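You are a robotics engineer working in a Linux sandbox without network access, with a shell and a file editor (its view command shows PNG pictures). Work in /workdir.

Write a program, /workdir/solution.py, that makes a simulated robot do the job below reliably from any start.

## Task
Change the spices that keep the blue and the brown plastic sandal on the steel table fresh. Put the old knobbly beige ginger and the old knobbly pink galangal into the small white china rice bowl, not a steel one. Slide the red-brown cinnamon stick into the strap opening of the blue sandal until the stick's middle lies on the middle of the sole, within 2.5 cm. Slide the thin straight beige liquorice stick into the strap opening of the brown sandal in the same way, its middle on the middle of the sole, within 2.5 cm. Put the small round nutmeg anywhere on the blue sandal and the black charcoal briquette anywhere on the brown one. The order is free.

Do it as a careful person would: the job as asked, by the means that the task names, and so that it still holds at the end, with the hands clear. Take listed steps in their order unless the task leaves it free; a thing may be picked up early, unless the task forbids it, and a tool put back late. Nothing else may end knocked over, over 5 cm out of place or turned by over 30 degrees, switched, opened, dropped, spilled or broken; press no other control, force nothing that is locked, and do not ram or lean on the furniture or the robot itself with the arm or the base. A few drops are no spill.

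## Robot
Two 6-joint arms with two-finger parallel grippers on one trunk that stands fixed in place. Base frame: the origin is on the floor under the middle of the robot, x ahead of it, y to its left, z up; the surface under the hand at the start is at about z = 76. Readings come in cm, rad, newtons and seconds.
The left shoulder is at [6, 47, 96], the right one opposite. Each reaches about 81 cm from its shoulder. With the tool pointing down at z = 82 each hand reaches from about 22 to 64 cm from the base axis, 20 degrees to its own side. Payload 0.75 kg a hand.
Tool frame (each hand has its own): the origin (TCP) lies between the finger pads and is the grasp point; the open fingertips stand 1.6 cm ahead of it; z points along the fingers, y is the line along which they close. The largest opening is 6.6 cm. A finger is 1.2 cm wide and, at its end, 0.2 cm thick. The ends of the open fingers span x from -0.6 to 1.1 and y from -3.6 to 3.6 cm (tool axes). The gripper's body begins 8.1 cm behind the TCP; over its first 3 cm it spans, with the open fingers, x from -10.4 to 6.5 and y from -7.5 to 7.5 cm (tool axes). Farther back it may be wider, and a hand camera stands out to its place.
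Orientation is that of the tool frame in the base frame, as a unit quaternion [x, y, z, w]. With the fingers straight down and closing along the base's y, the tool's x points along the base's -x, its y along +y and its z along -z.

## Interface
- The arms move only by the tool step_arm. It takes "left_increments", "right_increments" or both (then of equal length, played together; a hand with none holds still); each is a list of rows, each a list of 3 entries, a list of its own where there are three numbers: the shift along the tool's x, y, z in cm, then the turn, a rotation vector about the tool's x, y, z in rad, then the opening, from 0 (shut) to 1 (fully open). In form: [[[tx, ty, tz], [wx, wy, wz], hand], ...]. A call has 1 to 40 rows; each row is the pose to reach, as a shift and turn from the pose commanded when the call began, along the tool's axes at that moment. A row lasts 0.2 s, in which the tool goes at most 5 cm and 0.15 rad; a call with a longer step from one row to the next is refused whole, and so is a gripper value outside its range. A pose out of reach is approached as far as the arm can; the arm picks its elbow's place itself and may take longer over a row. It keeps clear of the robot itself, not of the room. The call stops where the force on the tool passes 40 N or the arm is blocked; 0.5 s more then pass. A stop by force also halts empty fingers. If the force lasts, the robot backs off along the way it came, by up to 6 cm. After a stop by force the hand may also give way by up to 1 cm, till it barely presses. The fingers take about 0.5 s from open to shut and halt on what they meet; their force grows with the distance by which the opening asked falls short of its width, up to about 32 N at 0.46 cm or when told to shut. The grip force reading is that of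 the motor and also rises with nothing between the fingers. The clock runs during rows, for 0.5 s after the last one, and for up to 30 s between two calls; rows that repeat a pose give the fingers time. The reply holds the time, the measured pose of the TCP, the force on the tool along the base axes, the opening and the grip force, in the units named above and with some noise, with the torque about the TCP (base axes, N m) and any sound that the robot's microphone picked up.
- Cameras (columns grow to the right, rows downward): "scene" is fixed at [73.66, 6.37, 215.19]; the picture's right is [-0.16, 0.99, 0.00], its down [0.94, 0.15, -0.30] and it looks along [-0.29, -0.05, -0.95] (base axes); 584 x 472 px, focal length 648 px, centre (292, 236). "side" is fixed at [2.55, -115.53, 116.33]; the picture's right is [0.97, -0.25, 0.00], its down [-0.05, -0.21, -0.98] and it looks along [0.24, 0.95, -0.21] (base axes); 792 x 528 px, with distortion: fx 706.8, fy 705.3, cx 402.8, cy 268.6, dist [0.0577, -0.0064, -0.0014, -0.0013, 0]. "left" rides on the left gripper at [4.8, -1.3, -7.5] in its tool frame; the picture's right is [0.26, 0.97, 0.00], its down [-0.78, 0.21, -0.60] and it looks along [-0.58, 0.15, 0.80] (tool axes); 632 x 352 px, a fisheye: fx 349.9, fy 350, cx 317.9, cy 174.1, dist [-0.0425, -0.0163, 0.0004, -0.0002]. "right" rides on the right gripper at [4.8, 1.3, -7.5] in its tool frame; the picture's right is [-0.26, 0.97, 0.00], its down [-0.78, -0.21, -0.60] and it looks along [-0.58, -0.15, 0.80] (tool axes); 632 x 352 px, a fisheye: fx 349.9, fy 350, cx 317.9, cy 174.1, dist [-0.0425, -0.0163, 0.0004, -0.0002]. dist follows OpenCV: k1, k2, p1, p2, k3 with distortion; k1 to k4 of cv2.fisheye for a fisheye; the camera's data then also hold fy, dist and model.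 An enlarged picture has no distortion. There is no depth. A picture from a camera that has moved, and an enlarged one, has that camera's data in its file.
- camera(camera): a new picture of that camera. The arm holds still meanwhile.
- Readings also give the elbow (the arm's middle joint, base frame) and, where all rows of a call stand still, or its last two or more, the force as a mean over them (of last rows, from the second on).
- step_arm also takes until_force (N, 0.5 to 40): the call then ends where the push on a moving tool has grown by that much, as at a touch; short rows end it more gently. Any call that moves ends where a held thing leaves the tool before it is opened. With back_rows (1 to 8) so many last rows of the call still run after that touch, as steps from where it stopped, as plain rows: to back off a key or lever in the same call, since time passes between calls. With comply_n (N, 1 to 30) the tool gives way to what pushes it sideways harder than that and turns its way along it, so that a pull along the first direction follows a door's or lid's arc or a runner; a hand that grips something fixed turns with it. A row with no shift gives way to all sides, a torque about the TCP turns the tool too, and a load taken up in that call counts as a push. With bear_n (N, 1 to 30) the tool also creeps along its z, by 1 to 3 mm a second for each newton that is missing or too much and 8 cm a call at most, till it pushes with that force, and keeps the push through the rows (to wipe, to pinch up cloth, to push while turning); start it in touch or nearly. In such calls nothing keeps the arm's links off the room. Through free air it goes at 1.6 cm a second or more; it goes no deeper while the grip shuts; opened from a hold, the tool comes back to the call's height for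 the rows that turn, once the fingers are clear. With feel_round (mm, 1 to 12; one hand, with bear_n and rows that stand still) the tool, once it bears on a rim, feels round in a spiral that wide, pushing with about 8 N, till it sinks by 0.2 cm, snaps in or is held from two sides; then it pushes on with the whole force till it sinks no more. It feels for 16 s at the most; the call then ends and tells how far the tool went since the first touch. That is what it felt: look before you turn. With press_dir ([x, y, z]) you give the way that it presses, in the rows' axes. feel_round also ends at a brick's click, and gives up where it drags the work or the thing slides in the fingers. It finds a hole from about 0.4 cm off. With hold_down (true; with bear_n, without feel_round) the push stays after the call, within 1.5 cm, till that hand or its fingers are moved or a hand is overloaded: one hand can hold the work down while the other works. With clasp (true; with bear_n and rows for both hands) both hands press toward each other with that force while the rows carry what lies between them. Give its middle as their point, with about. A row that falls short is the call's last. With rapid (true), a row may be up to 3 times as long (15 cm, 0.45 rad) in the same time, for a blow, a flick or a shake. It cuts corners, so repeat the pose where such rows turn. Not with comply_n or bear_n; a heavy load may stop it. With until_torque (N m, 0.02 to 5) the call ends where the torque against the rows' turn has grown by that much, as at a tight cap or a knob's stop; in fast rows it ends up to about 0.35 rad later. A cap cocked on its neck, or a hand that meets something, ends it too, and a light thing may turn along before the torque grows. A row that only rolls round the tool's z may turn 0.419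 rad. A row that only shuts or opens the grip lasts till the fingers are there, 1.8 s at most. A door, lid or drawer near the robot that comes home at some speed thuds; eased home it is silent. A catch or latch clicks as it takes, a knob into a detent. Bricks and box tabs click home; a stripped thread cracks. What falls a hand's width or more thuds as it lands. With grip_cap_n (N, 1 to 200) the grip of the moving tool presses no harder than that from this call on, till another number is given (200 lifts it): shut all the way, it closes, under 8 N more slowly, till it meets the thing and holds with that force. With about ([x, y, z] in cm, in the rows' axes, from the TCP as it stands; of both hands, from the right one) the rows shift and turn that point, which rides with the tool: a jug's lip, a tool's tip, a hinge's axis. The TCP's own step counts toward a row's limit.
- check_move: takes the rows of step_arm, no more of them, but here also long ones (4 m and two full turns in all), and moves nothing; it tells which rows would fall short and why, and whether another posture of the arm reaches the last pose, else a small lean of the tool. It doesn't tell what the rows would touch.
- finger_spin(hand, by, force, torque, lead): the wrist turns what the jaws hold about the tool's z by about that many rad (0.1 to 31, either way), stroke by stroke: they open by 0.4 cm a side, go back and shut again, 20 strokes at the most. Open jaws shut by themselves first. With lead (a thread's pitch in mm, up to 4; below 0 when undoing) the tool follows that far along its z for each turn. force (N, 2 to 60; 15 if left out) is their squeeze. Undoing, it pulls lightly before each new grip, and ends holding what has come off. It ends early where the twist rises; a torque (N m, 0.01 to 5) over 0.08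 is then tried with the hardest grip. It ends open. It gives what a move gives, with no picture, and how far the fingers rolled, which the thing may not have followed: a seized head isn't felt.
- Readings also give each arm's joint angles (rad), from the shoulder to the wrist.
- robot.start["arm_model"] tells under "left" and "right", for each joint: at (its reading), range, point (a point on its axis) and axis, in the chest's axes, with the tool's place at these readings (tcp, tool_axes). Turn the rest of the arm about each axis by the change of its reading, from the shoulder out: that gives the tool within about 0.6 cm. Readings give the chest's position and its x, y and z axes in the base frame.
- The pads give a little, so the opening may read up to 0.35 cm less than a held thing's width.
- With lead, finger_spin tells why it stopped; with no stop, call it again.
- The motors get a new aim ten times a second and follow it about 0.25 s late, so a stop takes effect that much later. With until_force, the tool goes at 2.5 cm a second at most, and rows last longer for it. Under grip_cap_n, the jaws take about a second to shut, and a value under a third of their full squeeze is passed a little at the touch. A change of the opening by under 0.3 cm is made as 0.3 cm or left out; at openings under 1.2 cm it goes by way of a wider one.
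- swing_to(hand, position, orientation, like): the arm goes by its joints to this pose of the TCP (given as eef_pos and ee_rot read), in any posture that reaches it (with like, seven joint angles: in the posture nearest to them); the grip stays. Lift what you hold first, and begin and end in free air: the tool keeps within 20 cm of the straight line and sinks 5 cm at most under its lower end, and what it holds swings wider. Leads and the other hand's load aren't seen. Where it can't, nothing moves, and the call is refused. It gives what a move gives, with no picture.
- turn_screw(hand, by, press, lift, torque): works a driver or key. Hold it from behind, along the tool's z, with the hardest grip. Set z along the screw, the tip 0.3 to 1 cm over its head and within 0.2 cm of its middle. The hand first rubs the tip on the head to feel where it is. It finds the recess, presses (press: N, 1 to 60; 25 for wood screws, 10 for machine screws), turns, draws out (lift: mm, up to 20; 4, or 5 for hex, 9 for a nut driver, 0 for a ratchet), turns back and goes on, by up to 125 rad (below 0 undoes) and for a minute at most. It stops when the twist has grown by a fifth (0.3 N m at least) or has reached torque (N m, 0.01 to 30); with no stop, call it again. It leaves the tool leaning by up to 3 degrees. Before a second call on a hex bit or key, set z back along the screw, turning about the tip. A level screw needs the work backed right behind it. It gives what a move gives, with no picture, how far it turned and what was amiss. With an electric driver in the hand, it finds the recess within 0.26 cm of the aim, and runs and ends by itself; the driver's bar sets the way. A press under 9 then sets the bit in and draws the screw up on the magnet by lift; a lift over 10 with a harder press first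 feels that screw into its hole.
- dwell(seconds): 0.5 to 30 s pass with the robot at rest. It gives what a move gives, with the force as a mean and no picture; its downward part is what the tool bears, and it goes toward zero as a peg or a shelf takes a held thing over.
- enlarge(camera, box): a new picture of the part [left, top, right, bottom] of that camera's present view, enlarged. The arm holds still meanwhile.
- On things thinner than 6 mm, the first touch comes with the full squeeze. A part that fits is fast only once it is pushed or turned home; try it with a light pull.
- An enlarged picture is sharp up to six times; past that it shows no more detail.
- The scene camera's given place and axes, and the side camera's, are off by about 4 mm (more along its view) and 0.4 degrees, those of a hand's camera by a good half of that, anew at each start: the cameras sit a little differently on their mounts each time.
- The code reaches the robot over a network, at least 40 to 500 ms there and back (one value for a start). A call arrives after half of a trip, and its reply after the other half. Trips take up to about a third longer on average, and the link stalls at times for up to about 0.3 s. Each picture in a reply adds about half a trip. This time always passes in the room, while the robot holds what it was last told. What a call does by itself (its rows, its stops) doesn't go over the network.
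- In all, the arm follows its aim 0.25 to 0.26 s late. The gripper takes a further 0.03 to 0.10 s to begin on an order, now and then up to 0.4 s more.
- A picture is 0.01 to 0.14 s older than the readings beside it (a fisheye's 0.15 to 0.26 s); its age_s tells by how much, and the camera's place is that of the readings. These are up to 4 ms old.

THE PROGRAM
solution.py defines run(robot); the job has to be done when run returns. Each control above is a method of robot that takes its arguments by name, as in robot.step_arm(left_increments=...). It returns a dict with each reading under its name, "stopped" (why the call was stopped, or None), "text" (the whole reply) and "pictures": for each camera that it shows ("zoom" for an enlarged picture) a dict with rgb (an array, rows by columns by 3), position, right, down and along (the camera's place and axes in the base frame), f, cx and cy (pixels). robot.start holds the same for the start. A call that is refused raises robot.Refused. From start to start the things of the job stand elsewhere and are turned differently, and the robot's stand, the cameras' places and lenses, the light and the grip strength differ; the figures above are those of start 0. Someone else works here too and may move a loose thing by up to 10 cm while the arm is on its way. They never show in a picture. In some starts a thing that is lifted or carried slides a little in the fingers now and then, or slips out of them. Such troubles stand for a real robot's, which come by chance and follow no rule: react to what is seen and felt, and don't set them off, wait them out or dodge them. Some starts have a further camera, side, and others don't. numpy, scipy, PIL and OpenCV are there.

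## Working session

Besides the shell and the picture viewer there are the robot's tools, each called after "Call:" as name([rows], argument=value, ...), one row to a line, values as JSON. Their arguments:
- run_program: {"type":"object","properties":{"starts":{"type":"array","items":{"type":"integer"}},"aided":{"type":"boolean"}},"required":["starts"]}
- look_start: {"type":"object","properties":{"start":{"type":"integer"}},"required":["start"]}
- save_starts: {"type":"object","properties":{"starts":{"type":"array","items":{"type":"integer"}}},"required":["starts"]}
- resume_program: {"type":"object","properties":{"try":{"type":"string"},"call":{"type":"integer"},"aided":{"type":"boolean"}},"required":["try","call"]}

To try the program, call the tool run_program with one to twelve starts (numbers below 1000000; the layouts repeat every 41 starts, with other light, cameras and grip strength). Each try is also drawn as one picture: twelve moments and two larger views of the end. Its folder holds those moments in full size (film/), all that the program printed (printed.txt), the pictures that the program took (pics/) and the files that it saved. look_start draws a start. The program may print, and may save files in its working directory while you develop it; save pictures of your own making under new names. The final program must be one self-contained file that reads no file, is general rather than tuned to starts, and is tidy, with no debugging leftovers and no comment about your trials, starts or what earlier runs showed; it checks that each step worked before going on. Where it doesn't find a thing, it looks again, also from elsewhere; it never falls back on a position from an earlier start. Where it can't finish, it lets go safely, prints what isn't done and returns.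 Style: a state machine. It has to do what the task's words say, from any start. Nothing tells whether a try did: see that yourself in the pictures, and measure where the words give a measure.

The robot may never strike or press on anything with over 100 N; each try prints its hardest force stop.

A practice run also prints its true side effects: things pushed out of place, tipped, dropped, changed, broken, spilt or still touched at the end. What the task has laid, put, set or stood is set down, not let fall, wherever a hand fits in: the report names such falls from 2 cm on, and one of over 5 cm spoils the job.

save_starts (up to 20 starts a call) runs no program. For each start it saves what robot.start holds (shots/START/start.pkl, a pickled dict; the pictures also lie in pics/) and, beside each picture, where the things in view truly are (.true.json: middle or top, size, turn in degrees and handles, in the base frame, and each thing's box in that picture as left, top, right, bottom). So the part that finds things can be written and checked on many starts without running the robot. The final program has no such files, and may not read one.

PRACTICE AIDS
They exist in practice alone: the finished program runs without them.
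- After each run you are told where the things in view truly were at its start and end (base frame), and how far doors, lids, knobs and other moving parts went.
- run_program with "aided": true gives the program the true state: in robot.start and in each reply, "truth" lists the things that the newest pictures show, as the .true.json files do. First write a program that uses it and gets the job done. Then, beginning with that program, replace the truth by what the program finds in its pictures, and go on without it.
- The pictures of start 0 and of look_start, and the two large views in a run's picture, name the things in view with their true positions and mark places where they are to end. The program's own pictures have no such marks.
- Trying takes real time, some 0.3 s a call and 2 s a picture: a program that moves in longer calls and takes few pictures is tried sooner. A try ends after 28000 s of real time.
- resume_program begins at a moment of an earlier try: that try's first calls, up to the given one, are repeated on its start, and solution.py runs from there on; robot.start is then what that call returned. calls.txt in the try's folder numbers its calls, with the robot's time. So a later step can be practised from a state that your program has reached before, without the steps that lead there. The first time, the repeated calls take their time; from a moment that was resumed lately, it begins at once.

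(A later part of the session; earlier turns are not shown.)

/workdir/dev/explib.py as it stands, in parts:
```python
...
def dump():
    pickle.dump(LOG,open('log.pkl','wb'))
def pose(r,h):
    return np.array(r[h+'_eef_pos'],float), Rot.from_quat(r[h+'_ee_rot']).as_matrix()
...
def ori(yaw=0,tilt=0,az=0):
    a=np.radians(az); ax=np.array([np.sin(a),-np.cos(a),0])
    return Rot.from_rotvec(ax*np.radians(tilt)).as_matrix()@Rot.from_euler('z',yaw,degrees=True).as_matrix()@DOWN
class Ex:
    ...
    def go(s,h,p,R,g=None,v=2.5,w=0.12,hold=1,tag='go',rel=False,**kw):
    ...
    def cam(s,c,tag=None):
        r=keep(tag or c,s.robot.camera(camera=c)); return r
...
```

```bash
cd /workdir; cat > dev/m.py <<'E'
import sys, cv2, numpy as np
# usage: m.py out cols scale files...
out,cols,sc=sys.argv[1],int(sys.argv[2]),float(sys.argv[3])
ims=[]
for f in sys.argv[4:]:
    i=cv2.imread(f)
    if sc!=1: i=cv2.resize(i,None,fx=sc,fy=sc,interpolation=cv2.INTER_AREA if sc<1 else cv2.INTER_CUBIC)
    cv2.putText(i,f.split('/')[-1][:-4],(4,14),0,0.45,(0,255,255),1); ims.append(i)
h=max(i.shape[0] for i in ims); w=max(i.shape[1] for i in ims); rows=(len(ims)+cols-1)//cols
M=np.zeros((rows*h,cols*w,3),np.uint8)
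for k,i in enumerate(ims): M[k//cols*h:k//cols*h+i.shape[0],k%cols*w:k%cols*w+i.shape[1]]=i
cv2.imwrite(out,M)
E
cd runs/003_start0/pics; python3 ../../../dev/m.py ../../../view/a.png 2 1 003_zoom.png 006_zoom.png 008_zoom.png 011_zoom.png 014_zoom.png 016_zoom.png;  python3 ../../../dev/m.py ../../../view/b.png 2 1 015_zoom.png 017_zoom.png 012_right.png 022_right.png 027_right.png 028_zoom.png
```

```text
(no output)
```

View /workdir/view/a.png

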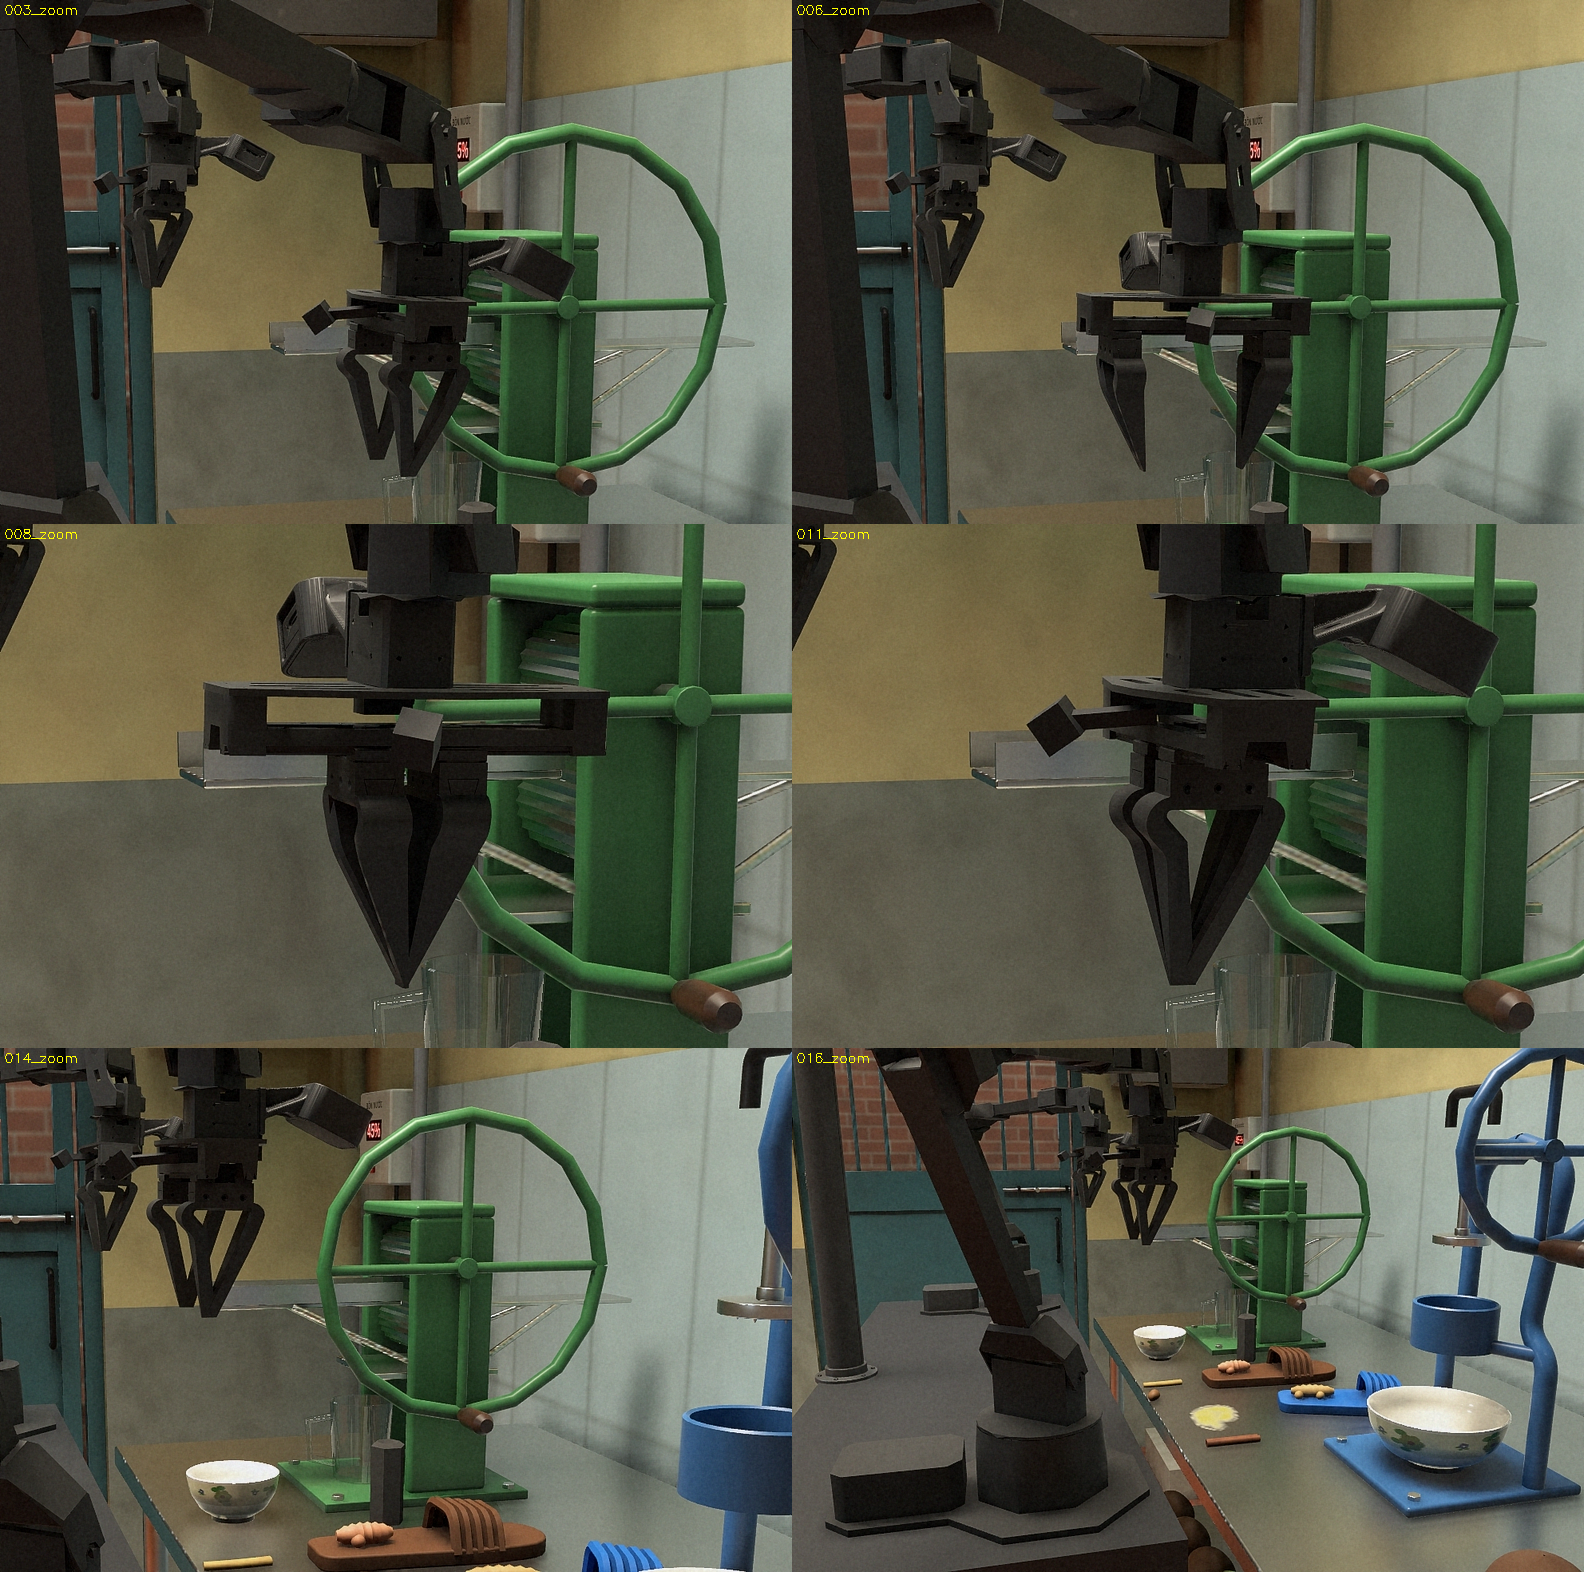

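View /workdir/view/b.png

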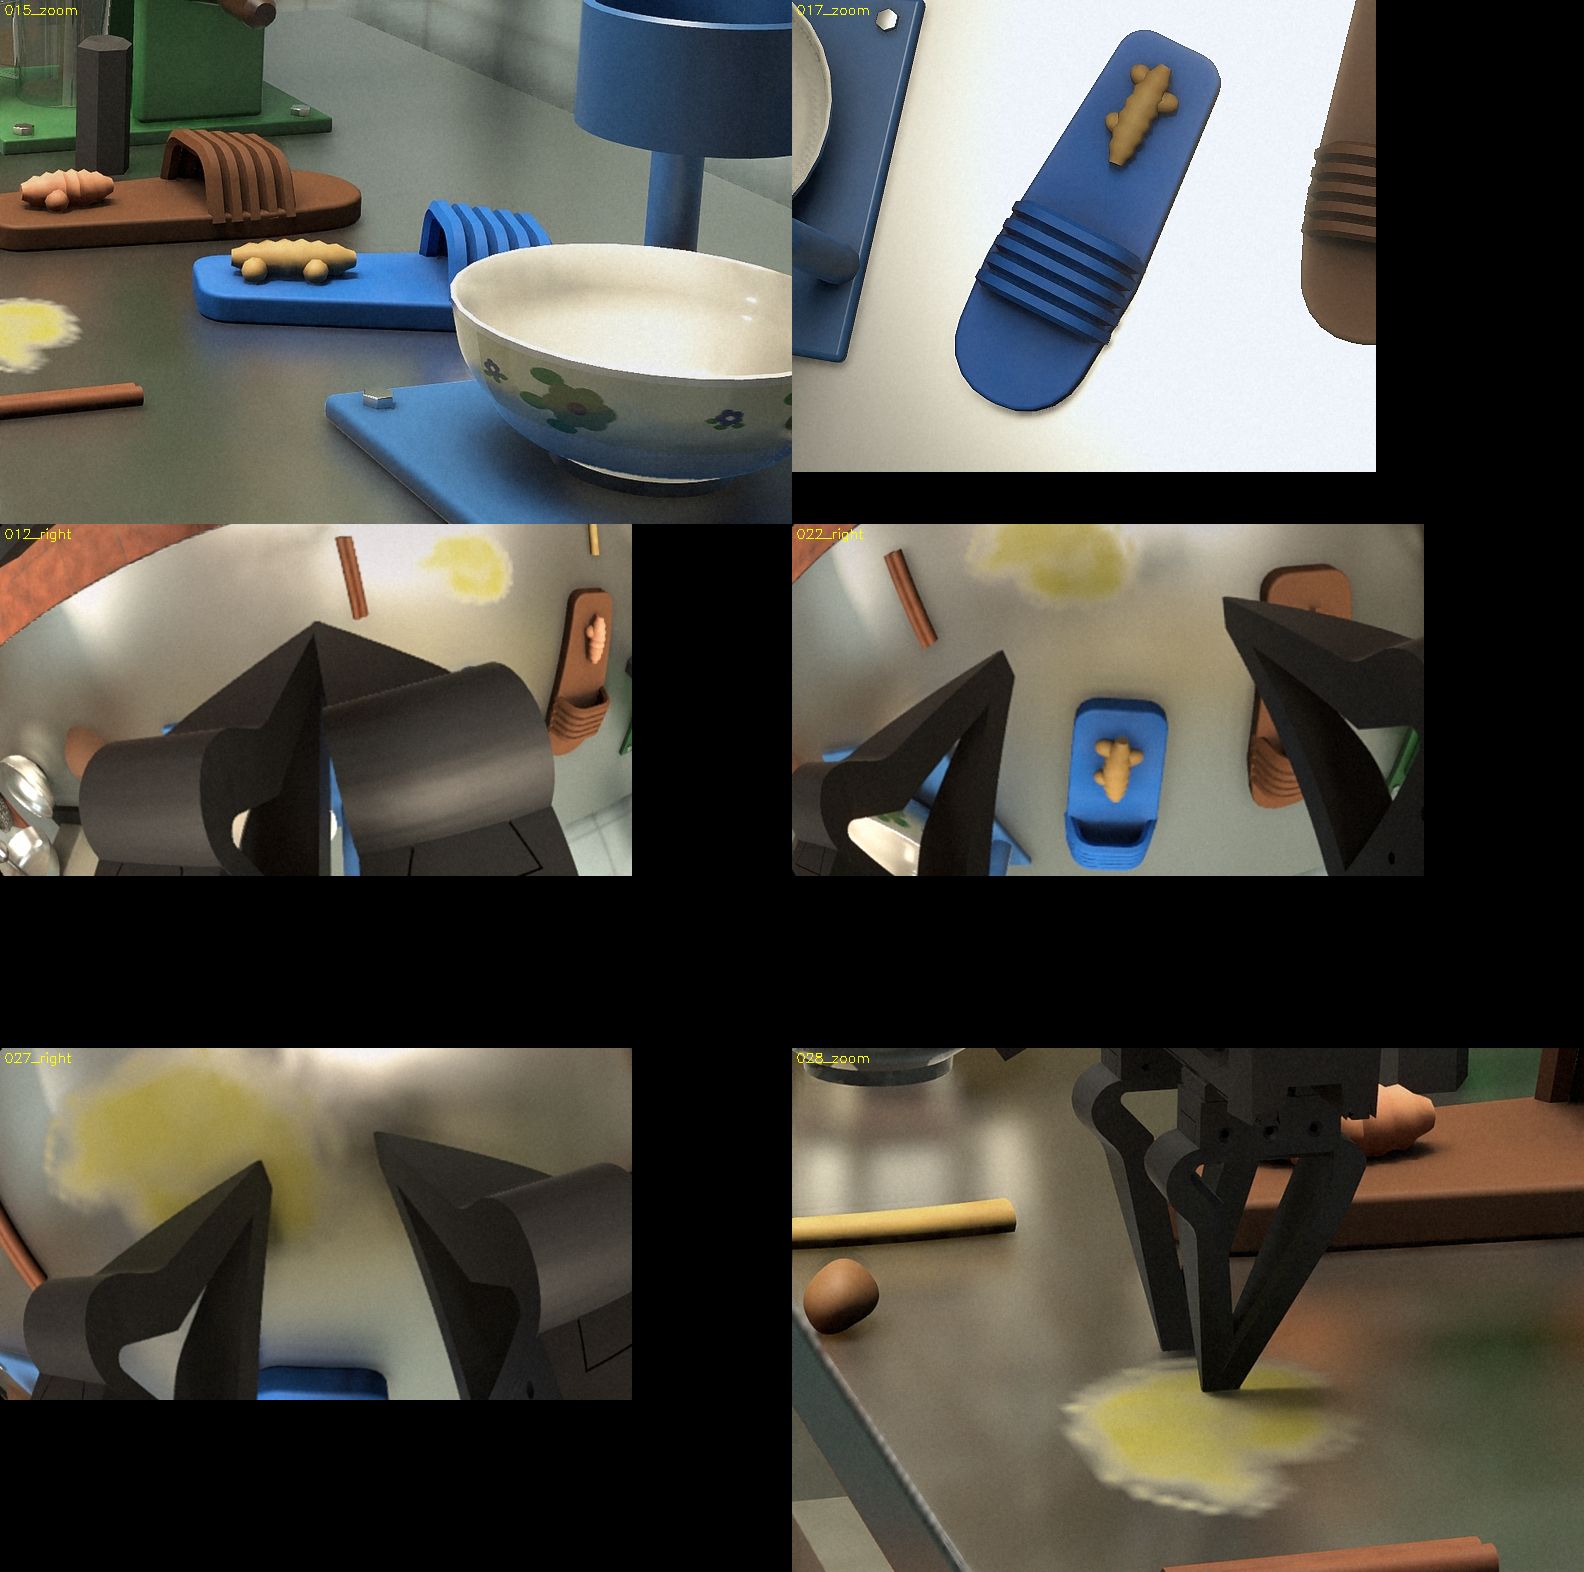

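```bash
cd /workdir; cat > dev/geo.py <<'E'
import numpy as np, cv2, pickle, json
from scipy.spatial.transform import Rotation as Rot
from scipy.optimize import least_squares
def camR(p): return np.stack([p['right'],p['down'],p['along']],1).astype(float)
def projc(p,V):
    f=p['f']; fy=p.get('fy',f)
    if p.get('model')=='fisheye':
        r=np.hypot(V[:,0],V[:,1]); t=np.arctan2(r,V[:,2]); k=p['dist']
        td=t*(1+k[0]*t**2+k[1]*t**4+k[2]*t**6+k[3]*t**8); s=td/np.maximum(r,1e-9)
        x,y=V[:,0]*s,V[:,1]*s
    else:
        x,y=V[:,0]/V[:,2],V[:,1]/V[:,2]
        if 'dist' in p:
            k1,k2,p1,p2,k3=p['dist']; r2=x*x+y*y; g=1+k1*r2+k2*r2**2+k3*r2**3
            x,y=x*g+2*p1*x*y+p2*(r2+2*x*x),y*g+p1*(r2+2*y*y)+2*p2*x*y
    return np.stack([p['cx']+f*x,p['cy']+fy*y],1)
def proj(p,P,C=None,R=None):
    C=np.array(p['position']) if C is None else C; R=camR(p) if R is None else R
    return projc(p,(np.atleast_2d(P)-C)@R)
def corners(t):
    s=np.array(t['size'])/2; c=np.array([[a,b,d] for a in(-1,1) for b in(-1,1) for d in(-1,1)])*s
    return Rot.from_euler('z',t['yaw'],degrees=True).apply(c)+t['centre']
def load(i): return pickle.load(open(f'/workdir/shots/{i}/start.pkl','rb'))
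def truth(i,c): return json.load(open(f'/workdir/shots/{i}/pics/000_{c}.true.json'))['things']
E
python3 - <<'E'
import sys; sys.path.insert(0,'dev')
from geo import *
for i in (0,1):
  s=load(i)
  for c in ('scene','right'):
    p=s['pictures'][c]
    for t in truth(i,c):
        if 'size' in t and 'box' in t:
            u=proj(p,corners(t)); b=np.r_[u.min(0),u.max(0)]
            print(i,c,t['name'][:12],t['box'],(t['box']-b).round(1))
E
```

```text
0 scene ginger piece [210, 296, 233, 328] [  5.4  -3.4  -4.6 -11. ]
0 scene green-flower [373, 231, 424, 278] [ 12.2   2.5  -9.  -23.1]
0 scene galangal pie [295, 272, 309, 301] [ 2.9 -5.5 -1.5 -8.5]
0 scene cinnamon pie [180, 211, 193, 246] [ 0.5 -6.7 -1.  -7.7]
0 scene plastic sand [165, 286, 246, 403] [ 15.    3.6  -8.9 -15.4]
0 scene liquorice pi [310, 216, 320, 247] [ 0.7 -7.  -0.7 -8.1]
0 scene plastic sand [270, 262, 322, 382] [  7.2   0.4  -8.7 -10.9]
0 scene nutmeg [281, 208, 291, 218] [  2.8  -4.   -1.7 -10.5]
0 scene charcoal bri [349, 315, 371, 341] [ 1.8 -6.5 -2.3 -7.4]
0 scene glass mug [426, 316, 439, 337] [ 13.9   3.1 -26.  -44.9]
0 scene green-flower [59, 267, 127, 353] [ 28.5  -3.6 -16.5 -15.7]
0 right ginger piece [351, 152, 389, 208] [ 5.9  6.8 -0.2 -0.9]
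0 right green-flower [567, -68, 674, 81] [ 2.4 -9.6 17.8 15.3]
0 right galangal pie [489, 62, 518, 87] [  8.4   7.2   2.8 -33. ]
0 right cinnamon pie [197, 8, 247, 87] [ 3.1 -3.1 10.9 -0.9]
0 right plastic sand [319, 124, 406, 283] [  6.    3.9 -19.8 -18.6]
0 right liquorice pi [475, -71, 516, 3] [ 4.9  2.1 17.2 10.4]
0 right plastic sand [451, 26, 539, 226] [  7.9   0.3 -15.7 -21.6]
0 right nutmeg [409, -76, 440, -50] [15.4  6.4  8.1  2.4]
0 right green-flower [116, 213, 235, 313] [ 27.2  35.6 -24.1   3. ]
1 scene ginger piece [253, 255, 274, 293] [-2.7  1.2 -4.3 -0.4]
1 scene green-flower [402, 256, 456, 316] [  2.5   1.  -10.9  -1.2]
1 scene galangal pie [345, 283, 362, 316] [-2.6  1.1 -5.1 -0.1]
1 scene cinnamon pie [205, 264, 214, 293] [-2.1 14.5 -2.5  0.9]
1 scene plastic sand [241, 245, 293, 383] [ 3.7  3.5 -5.8 -5. ]
1 scene liquorice pi [308, 243, 316, 280] [-1.6  1.1 -3.2  0.4]
1 scene plastic sand [332, 270, 385, 409] [  3.2   3.3 -11.4  -6. ]
1 scene nutmeg [173, 228, 186, 239] [-0.4  2.3 -4.6 -0.4]
1 scene charcoal bri [398, 341, 431, 365] [ 0.5  4.1 -7.1 -4.3]
1 scene glass mug [503, 303, 548, 345] [ 10.6   1.4 -17.9 -28.4]
1 scene green-flower [62, 332, 165, 438] [ -0.2   1.4 -11.3   1.2]
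1 right ginger piece [360, 69, 397, 131] [ 1.6 19.6 -9.7 10.1]
1 right green-flower [558, 60, 622, 119] [ 3.4 23.6 -4.5 -9.1]
1 right cinnamon pie [272, 69, 301, 134] [-0.  13.6 -3.7 12.1]
1 right plastic sand [342, 44, 424, 228] [ 16.3  19.  -19.5 -11. ]
1 right liquorice pi [440, 36, 456, 77] [ 0.3 19.4 -4.7  0.2]
1 right plastic sand [464, 69, 534, 234] [ -7.4  18.3 -28.7  -4.4]
1 right nutmeg [212, 44, 235, 63] [ 3.4 10.3 -2.4  5.4]
1 right green-flower [149, 216, 271, 315] [  6.3  38.  -28.8  12.6]
```

```bash
cd /workdir; cat >> dev/geo.py <<'E'
J=[0,1,3,4,5,6]
def fk_model(m,q,chest=np.array([0,0,96.])):
    R=np.eye(3); t=np.zeros(3); frames=[]
    for k,j in enumerate(J):
        a=np.array(m['axis'][j]); a/=np.linalg.norm(a); p=np.array(m['point'][j])
        frames.append((R@p+t+chest,R@a))
        Rj=Rot.from_rotvec(a*(q[k]-m['at'][j])).as_matrix()
        t=t+R@(p-Rj@p); R=R@Rj
    return R@np.array(m['tcp'])+t+chest, R@np.array(m['tool_axes']).T, frames
def qof(r,h): return np.array(r[h+'_joint angles'])[J]
E
python3 - <<'E'
import sys; sys.path.insert(0,'dev')
from geo import *
L=pickle.load(open('runs/003_start0/log.pkl','rb'))
am=L[0]['arm_model']
for r in L[:24:2]:
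    p,R,_=fk_model(am['right'],qof(r,'right'))
    print((p-r['right_eef_pos']).round(2), np.degrees(Rot.from_matrix(R@Rot.from_quat(r['right_ee_rot']).as_matrix().T).as_rotvec()).round(2))
for h in ('left','right'):
  for i in (0,5,6):
    p,R,fr=fk_model(load(i)['arm_model'][h],np.zeros(6))
    print(h,p.round(2),R.round(3).tolist()); print('   ',[(a.round(2).tolist(),b.round(2).tolist()) for a,b in fr])
print([ (r['tag'],len(r.get('truth',[]))) for r in L][:14])
E
head -12 runs/003_start0/calls.txt | cut -c1-200
```

```text
[-0.01  0.04 -0.02] [ 0.05 -0.1  -0.04]
[-0.02  0.01 -0.02] [-0.04  0.02  0.02]
[ 0.02 -0.    0.03] [ 0.03 -0.07 -0.02]
[-0.02 -0.03 -0.06] [-0.05  0.02 -0.02]
[ 0.01  0.02 -0.01] [ 0.06 -0.05 -0.06]
1 2.4 s step_arm
2 4.4 s step_arm
3 4.5 s enlarge
4 8.1 s step_arm
5 8.2 s enlarge
6 10.2 s step_arm
7 10.3 s enlarge
8 14.1 s step_arm
9 14.1 s enlarge
10 14.3 s camera
11 16.3 s step_arm
12 16.4 s enlargeTraceback (most recent call last):
  File "<stdin>", line 6, in <module>
  File "/workdir/dev/geo.py", line 34, in qof
    def qof(r,h): return np.array(r[h+'_joint angles'])[J]
                                  ~^^^^^^^^^^^^^^^^^^^
KeyError: 'right_joint angles'
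```

```bash
cd /workdir; python3 - <<'E'
import sys; sys.path.insert(0,'dev')
from geo import *
L=pickle.load(open('runs/003_start0/log.pkl','rb'))
for h in ('left','right'):
  for i in (0,6):
    p,R,fr=fk_model(load(i)['arm_model'][h],np.zeros(6))
    print(h,p.round(2),R.round(3).tolist()); print('   ',[(a.round(2).tolist(),b.round(2).tolist()) for a,b in fr])
for r in L[:12]: print(r['tag'],len(r.get('truth',[])),[k for k in r if not k.startswith(('left_','right_'))], 'right_eef_pos' in r)
E
```

```text
left [ 11.94  47.01 175.96] [[1.0, 0.001, -0.001], [-0.001, 1.0, 0.0], [0.001, -0.0, 1.0]]
    [([6.0, 47.0, 91.2], [0.0, 0.0, -1.0]), ([6.0, 47.0, 96.0], [-0.0, 1.0, 0.0]), ([11.96, 47.0, 126.0], [-0.0, 1.0, 0.0]), ([11.96, 47.0, 145.99], [-0.0, -0.0, -1.0]), ([11.96, 47.0, 155.99], [-0.0, 1.0, -0.0]), ([11.95, 47.0, 166.46], [-0.0, -0.0, -1.0])]
left [ 11.94  47.   175.97] [[1.0, 0.001, -0.001], [-0.001, 1.0, -0.0], [0.001, 0.0, 1.0]]
    [([6.0, 47.0, 91.2], [0.0, 0.0, -1.0]), ([6.0, 47.0, 96.0], [-0.0, 1.0, 0.0]), ([11.95, 47.0, 126.0], [-0.0, 1.0, -0.0]), ([11.95, 47.0, 146.0], [-0.0, 0.0, -1.0]), ([11.95, 47.0, 156.0], [-0.0, 1.0, 0.0]), ([11.95, 47.0, 166.47], [-0.0, 0.0, -1.0])]
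right [ 11.95 -47.   175.97] [[1.0, -0.001, -0.001], [0.001, 1.0, -0.0], [0.001, 0.0, 1.0]]
    [([6.0, -47.0, 91.19], [0.0, 0.0, 1.0]), ([6.0, -47.0, 96.0], [0.0, 1.0, 0.0]), ([11.95, -47.0, 126.0], [0.0, 1.0, 0.0]), ([11.96, -47.0, 146.0], [0.0, 0.0, 1.0]), ([11.96, -47.0, 156.0], [0.0, 1.0, -0.0]), ([11.96, -47.0, 166.47], [0.0, -0.0, 1.0])]
right [ 11.95 -47.   175.99] [[1.0, -0.001, -0.001], [0.001, 1.0, -0.0], [0.001, 0.0, 1.0]]
    [([6.0, -47.0, 91.19], [0.0, 0.0, 1.0]), ([6.0, -47.0, 96.0], [-0.0, 1.0, 0.0]), ([11.96, -47.01, 126.0], [-0.0, 1.0, 0.0]), ([11.96, -47.0, 146.01], [0.0, -0.0, 1.0]), ([11.96, -47.0, 156.01], [-0.0, 1.0, 0.0]), ([11.95, -47.0, 166.49], [-0.0, -0.0, 1.0])]
start 16 ['stopped', 'text', 'clock', 'chest position', 'chest axes', 'truth', 'pictures', 'arm_model', 'tag'] True
go 16 ['stopped', 'text', 'clock', "left joints allow a turn about the tool's z of", 'chest position', 'chest axes', 'truth', 'pictures', 'tag', 'cmd'] True
go 16 ['stopped', 'text', 'clock', "right joints allow a turn about the tool's z of", 'chest position', 'chest axes', 'truth', 'pictures', 'tag', 'cmd'] True
zoomside 16 ['stopped', 'text', '2.04 times; it has an f, cx and cy of its own', 'truth', 'pictures', 'tag'] False
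go 16 ['stopped', 'text', 'clock', "right joints allow a turn about the tool's z of", 'chest position', 'chest axes', 'truth', 'pictures', 'tag', 'cmd'] True
zoomside 16 ['stopped', 'text', '2.04 times; it has an f, cx and cy of its own', 'truth', 'pictures', 'tag'] False
go 16 ['stopped', 'text', 'clock', "right joints allow a turn about the tool's z of", 'chest position', 'chest axes', 'truth', 'pictures', 'tag', 'cmd'] True
zoomside 16 ['stopped', 'text', '3.52 times; it has an f, cx and cy of its own', 'truth', 'pictures', 'tag'] False
go 16 ['stopped', 'text', 'clock', "right joints allow a turn about the tool's z of", 'chest position', 'chest axes', 'truth', 'pictures', 'tag', 'cmd'] True
zoomside 16 ['stopped', 'text', '3.52 times; it has an f, cx and cy of its own', 'truth', 'pictures', 'tag'] False
right 16 ['stopped', 'text', 'taken', 'truth', 'pictures', 'tag'] False
go 16 ['stopped', 'text', 'clock', "right joints allow a turn about the tool's z of", 'chest position', 'chest axes', 'truth', 'pictures', 'tag', 'cmd'] True
```

```bash
cd /workdir; cat > dev/e2.py <<'E'
def thing(r,n): 
    l=[t for t in r['truth'] if t['name'].startswith(n)]
    return l[0] if l else None
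def reach(h,p,R):
    w=np.array(p)-19.98*R[:,2]-np.array([6,47 if h=='left' else -47,96]); d=np.linalg.norm(w)
    return 22<d<59
def run(robot):
    e=Ex(robot); rng=np.random.default_rng(1)
    try:
        wy=thing(robot.start,'sugar cane press wheel')['centre'][1]
        e.go('left',(20,28,104),ori(0)); e.go('right',(20,-28,104),ori(0))
        for h,n in (('right','cinn'),('left','liq')):
            c=np.array(thing(robot.start,n)['centre'])
            e.go(h,c+[0,0,14],ori(0)); e.cam(h); e.go(h,c+[0,0,4],ori(0),g=0.7); e.cam(h)
            r=e.go(h,c+[0,0,-2],ori(0),v=0.3,until_force=4); 
            p,R=pose(r,h); e.cam(h)
            e.go(h,p,R,g=0,hold=5,rel=True,tag='grip'); e.cam(h)
            e.go(h,c+[0,0,16],ori(0),rel=True,tag='held'); e.cam(h)
            k=0
            while k<26:
                p=np.array([rng.uniform(28,66),rng.uniform(wy-42,wy-18),rng.uniform(88,93)])
                az=np.degrees(np.arctan2(p[1]-(47 if h=='left' else -47),p[0]-6))+rng.uniform(-30,30)
                R=ori(rng.uniform(-70,70),rng.choice([0,0,15,30,45]),az)
                if not reach(h,p,R): continue
                if h=='left' and p[0]>52: continue
                k+=1
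                e.go(h,p+[0,0,3],R,tag='held',v=3); e.go(h,p,R,tag='held',v=1.5)
                print('   ',thing(e.r,n))
            e.go(h,c+[0,0,16],ori(0),tag='held')
            r=e.go(h,c+[0,0,4],ori(0)); r=e.go(h,c+[0,0,-2],ori(0),v=0.3,until_force=4)
            p,R=pose(r,h); e.go(h,p,R,g=0.6,hold=4,rel=True); e.go(h,p+[0,0,15],R,rel=True)
            e.go(h,(20,28 if h=='left' else -28,104),ori(0),rel=True,g=1)
    finally:
        dump()
E
cat dev/explib.py dev/e2.py > solution.py
```

```text
(no output)
```

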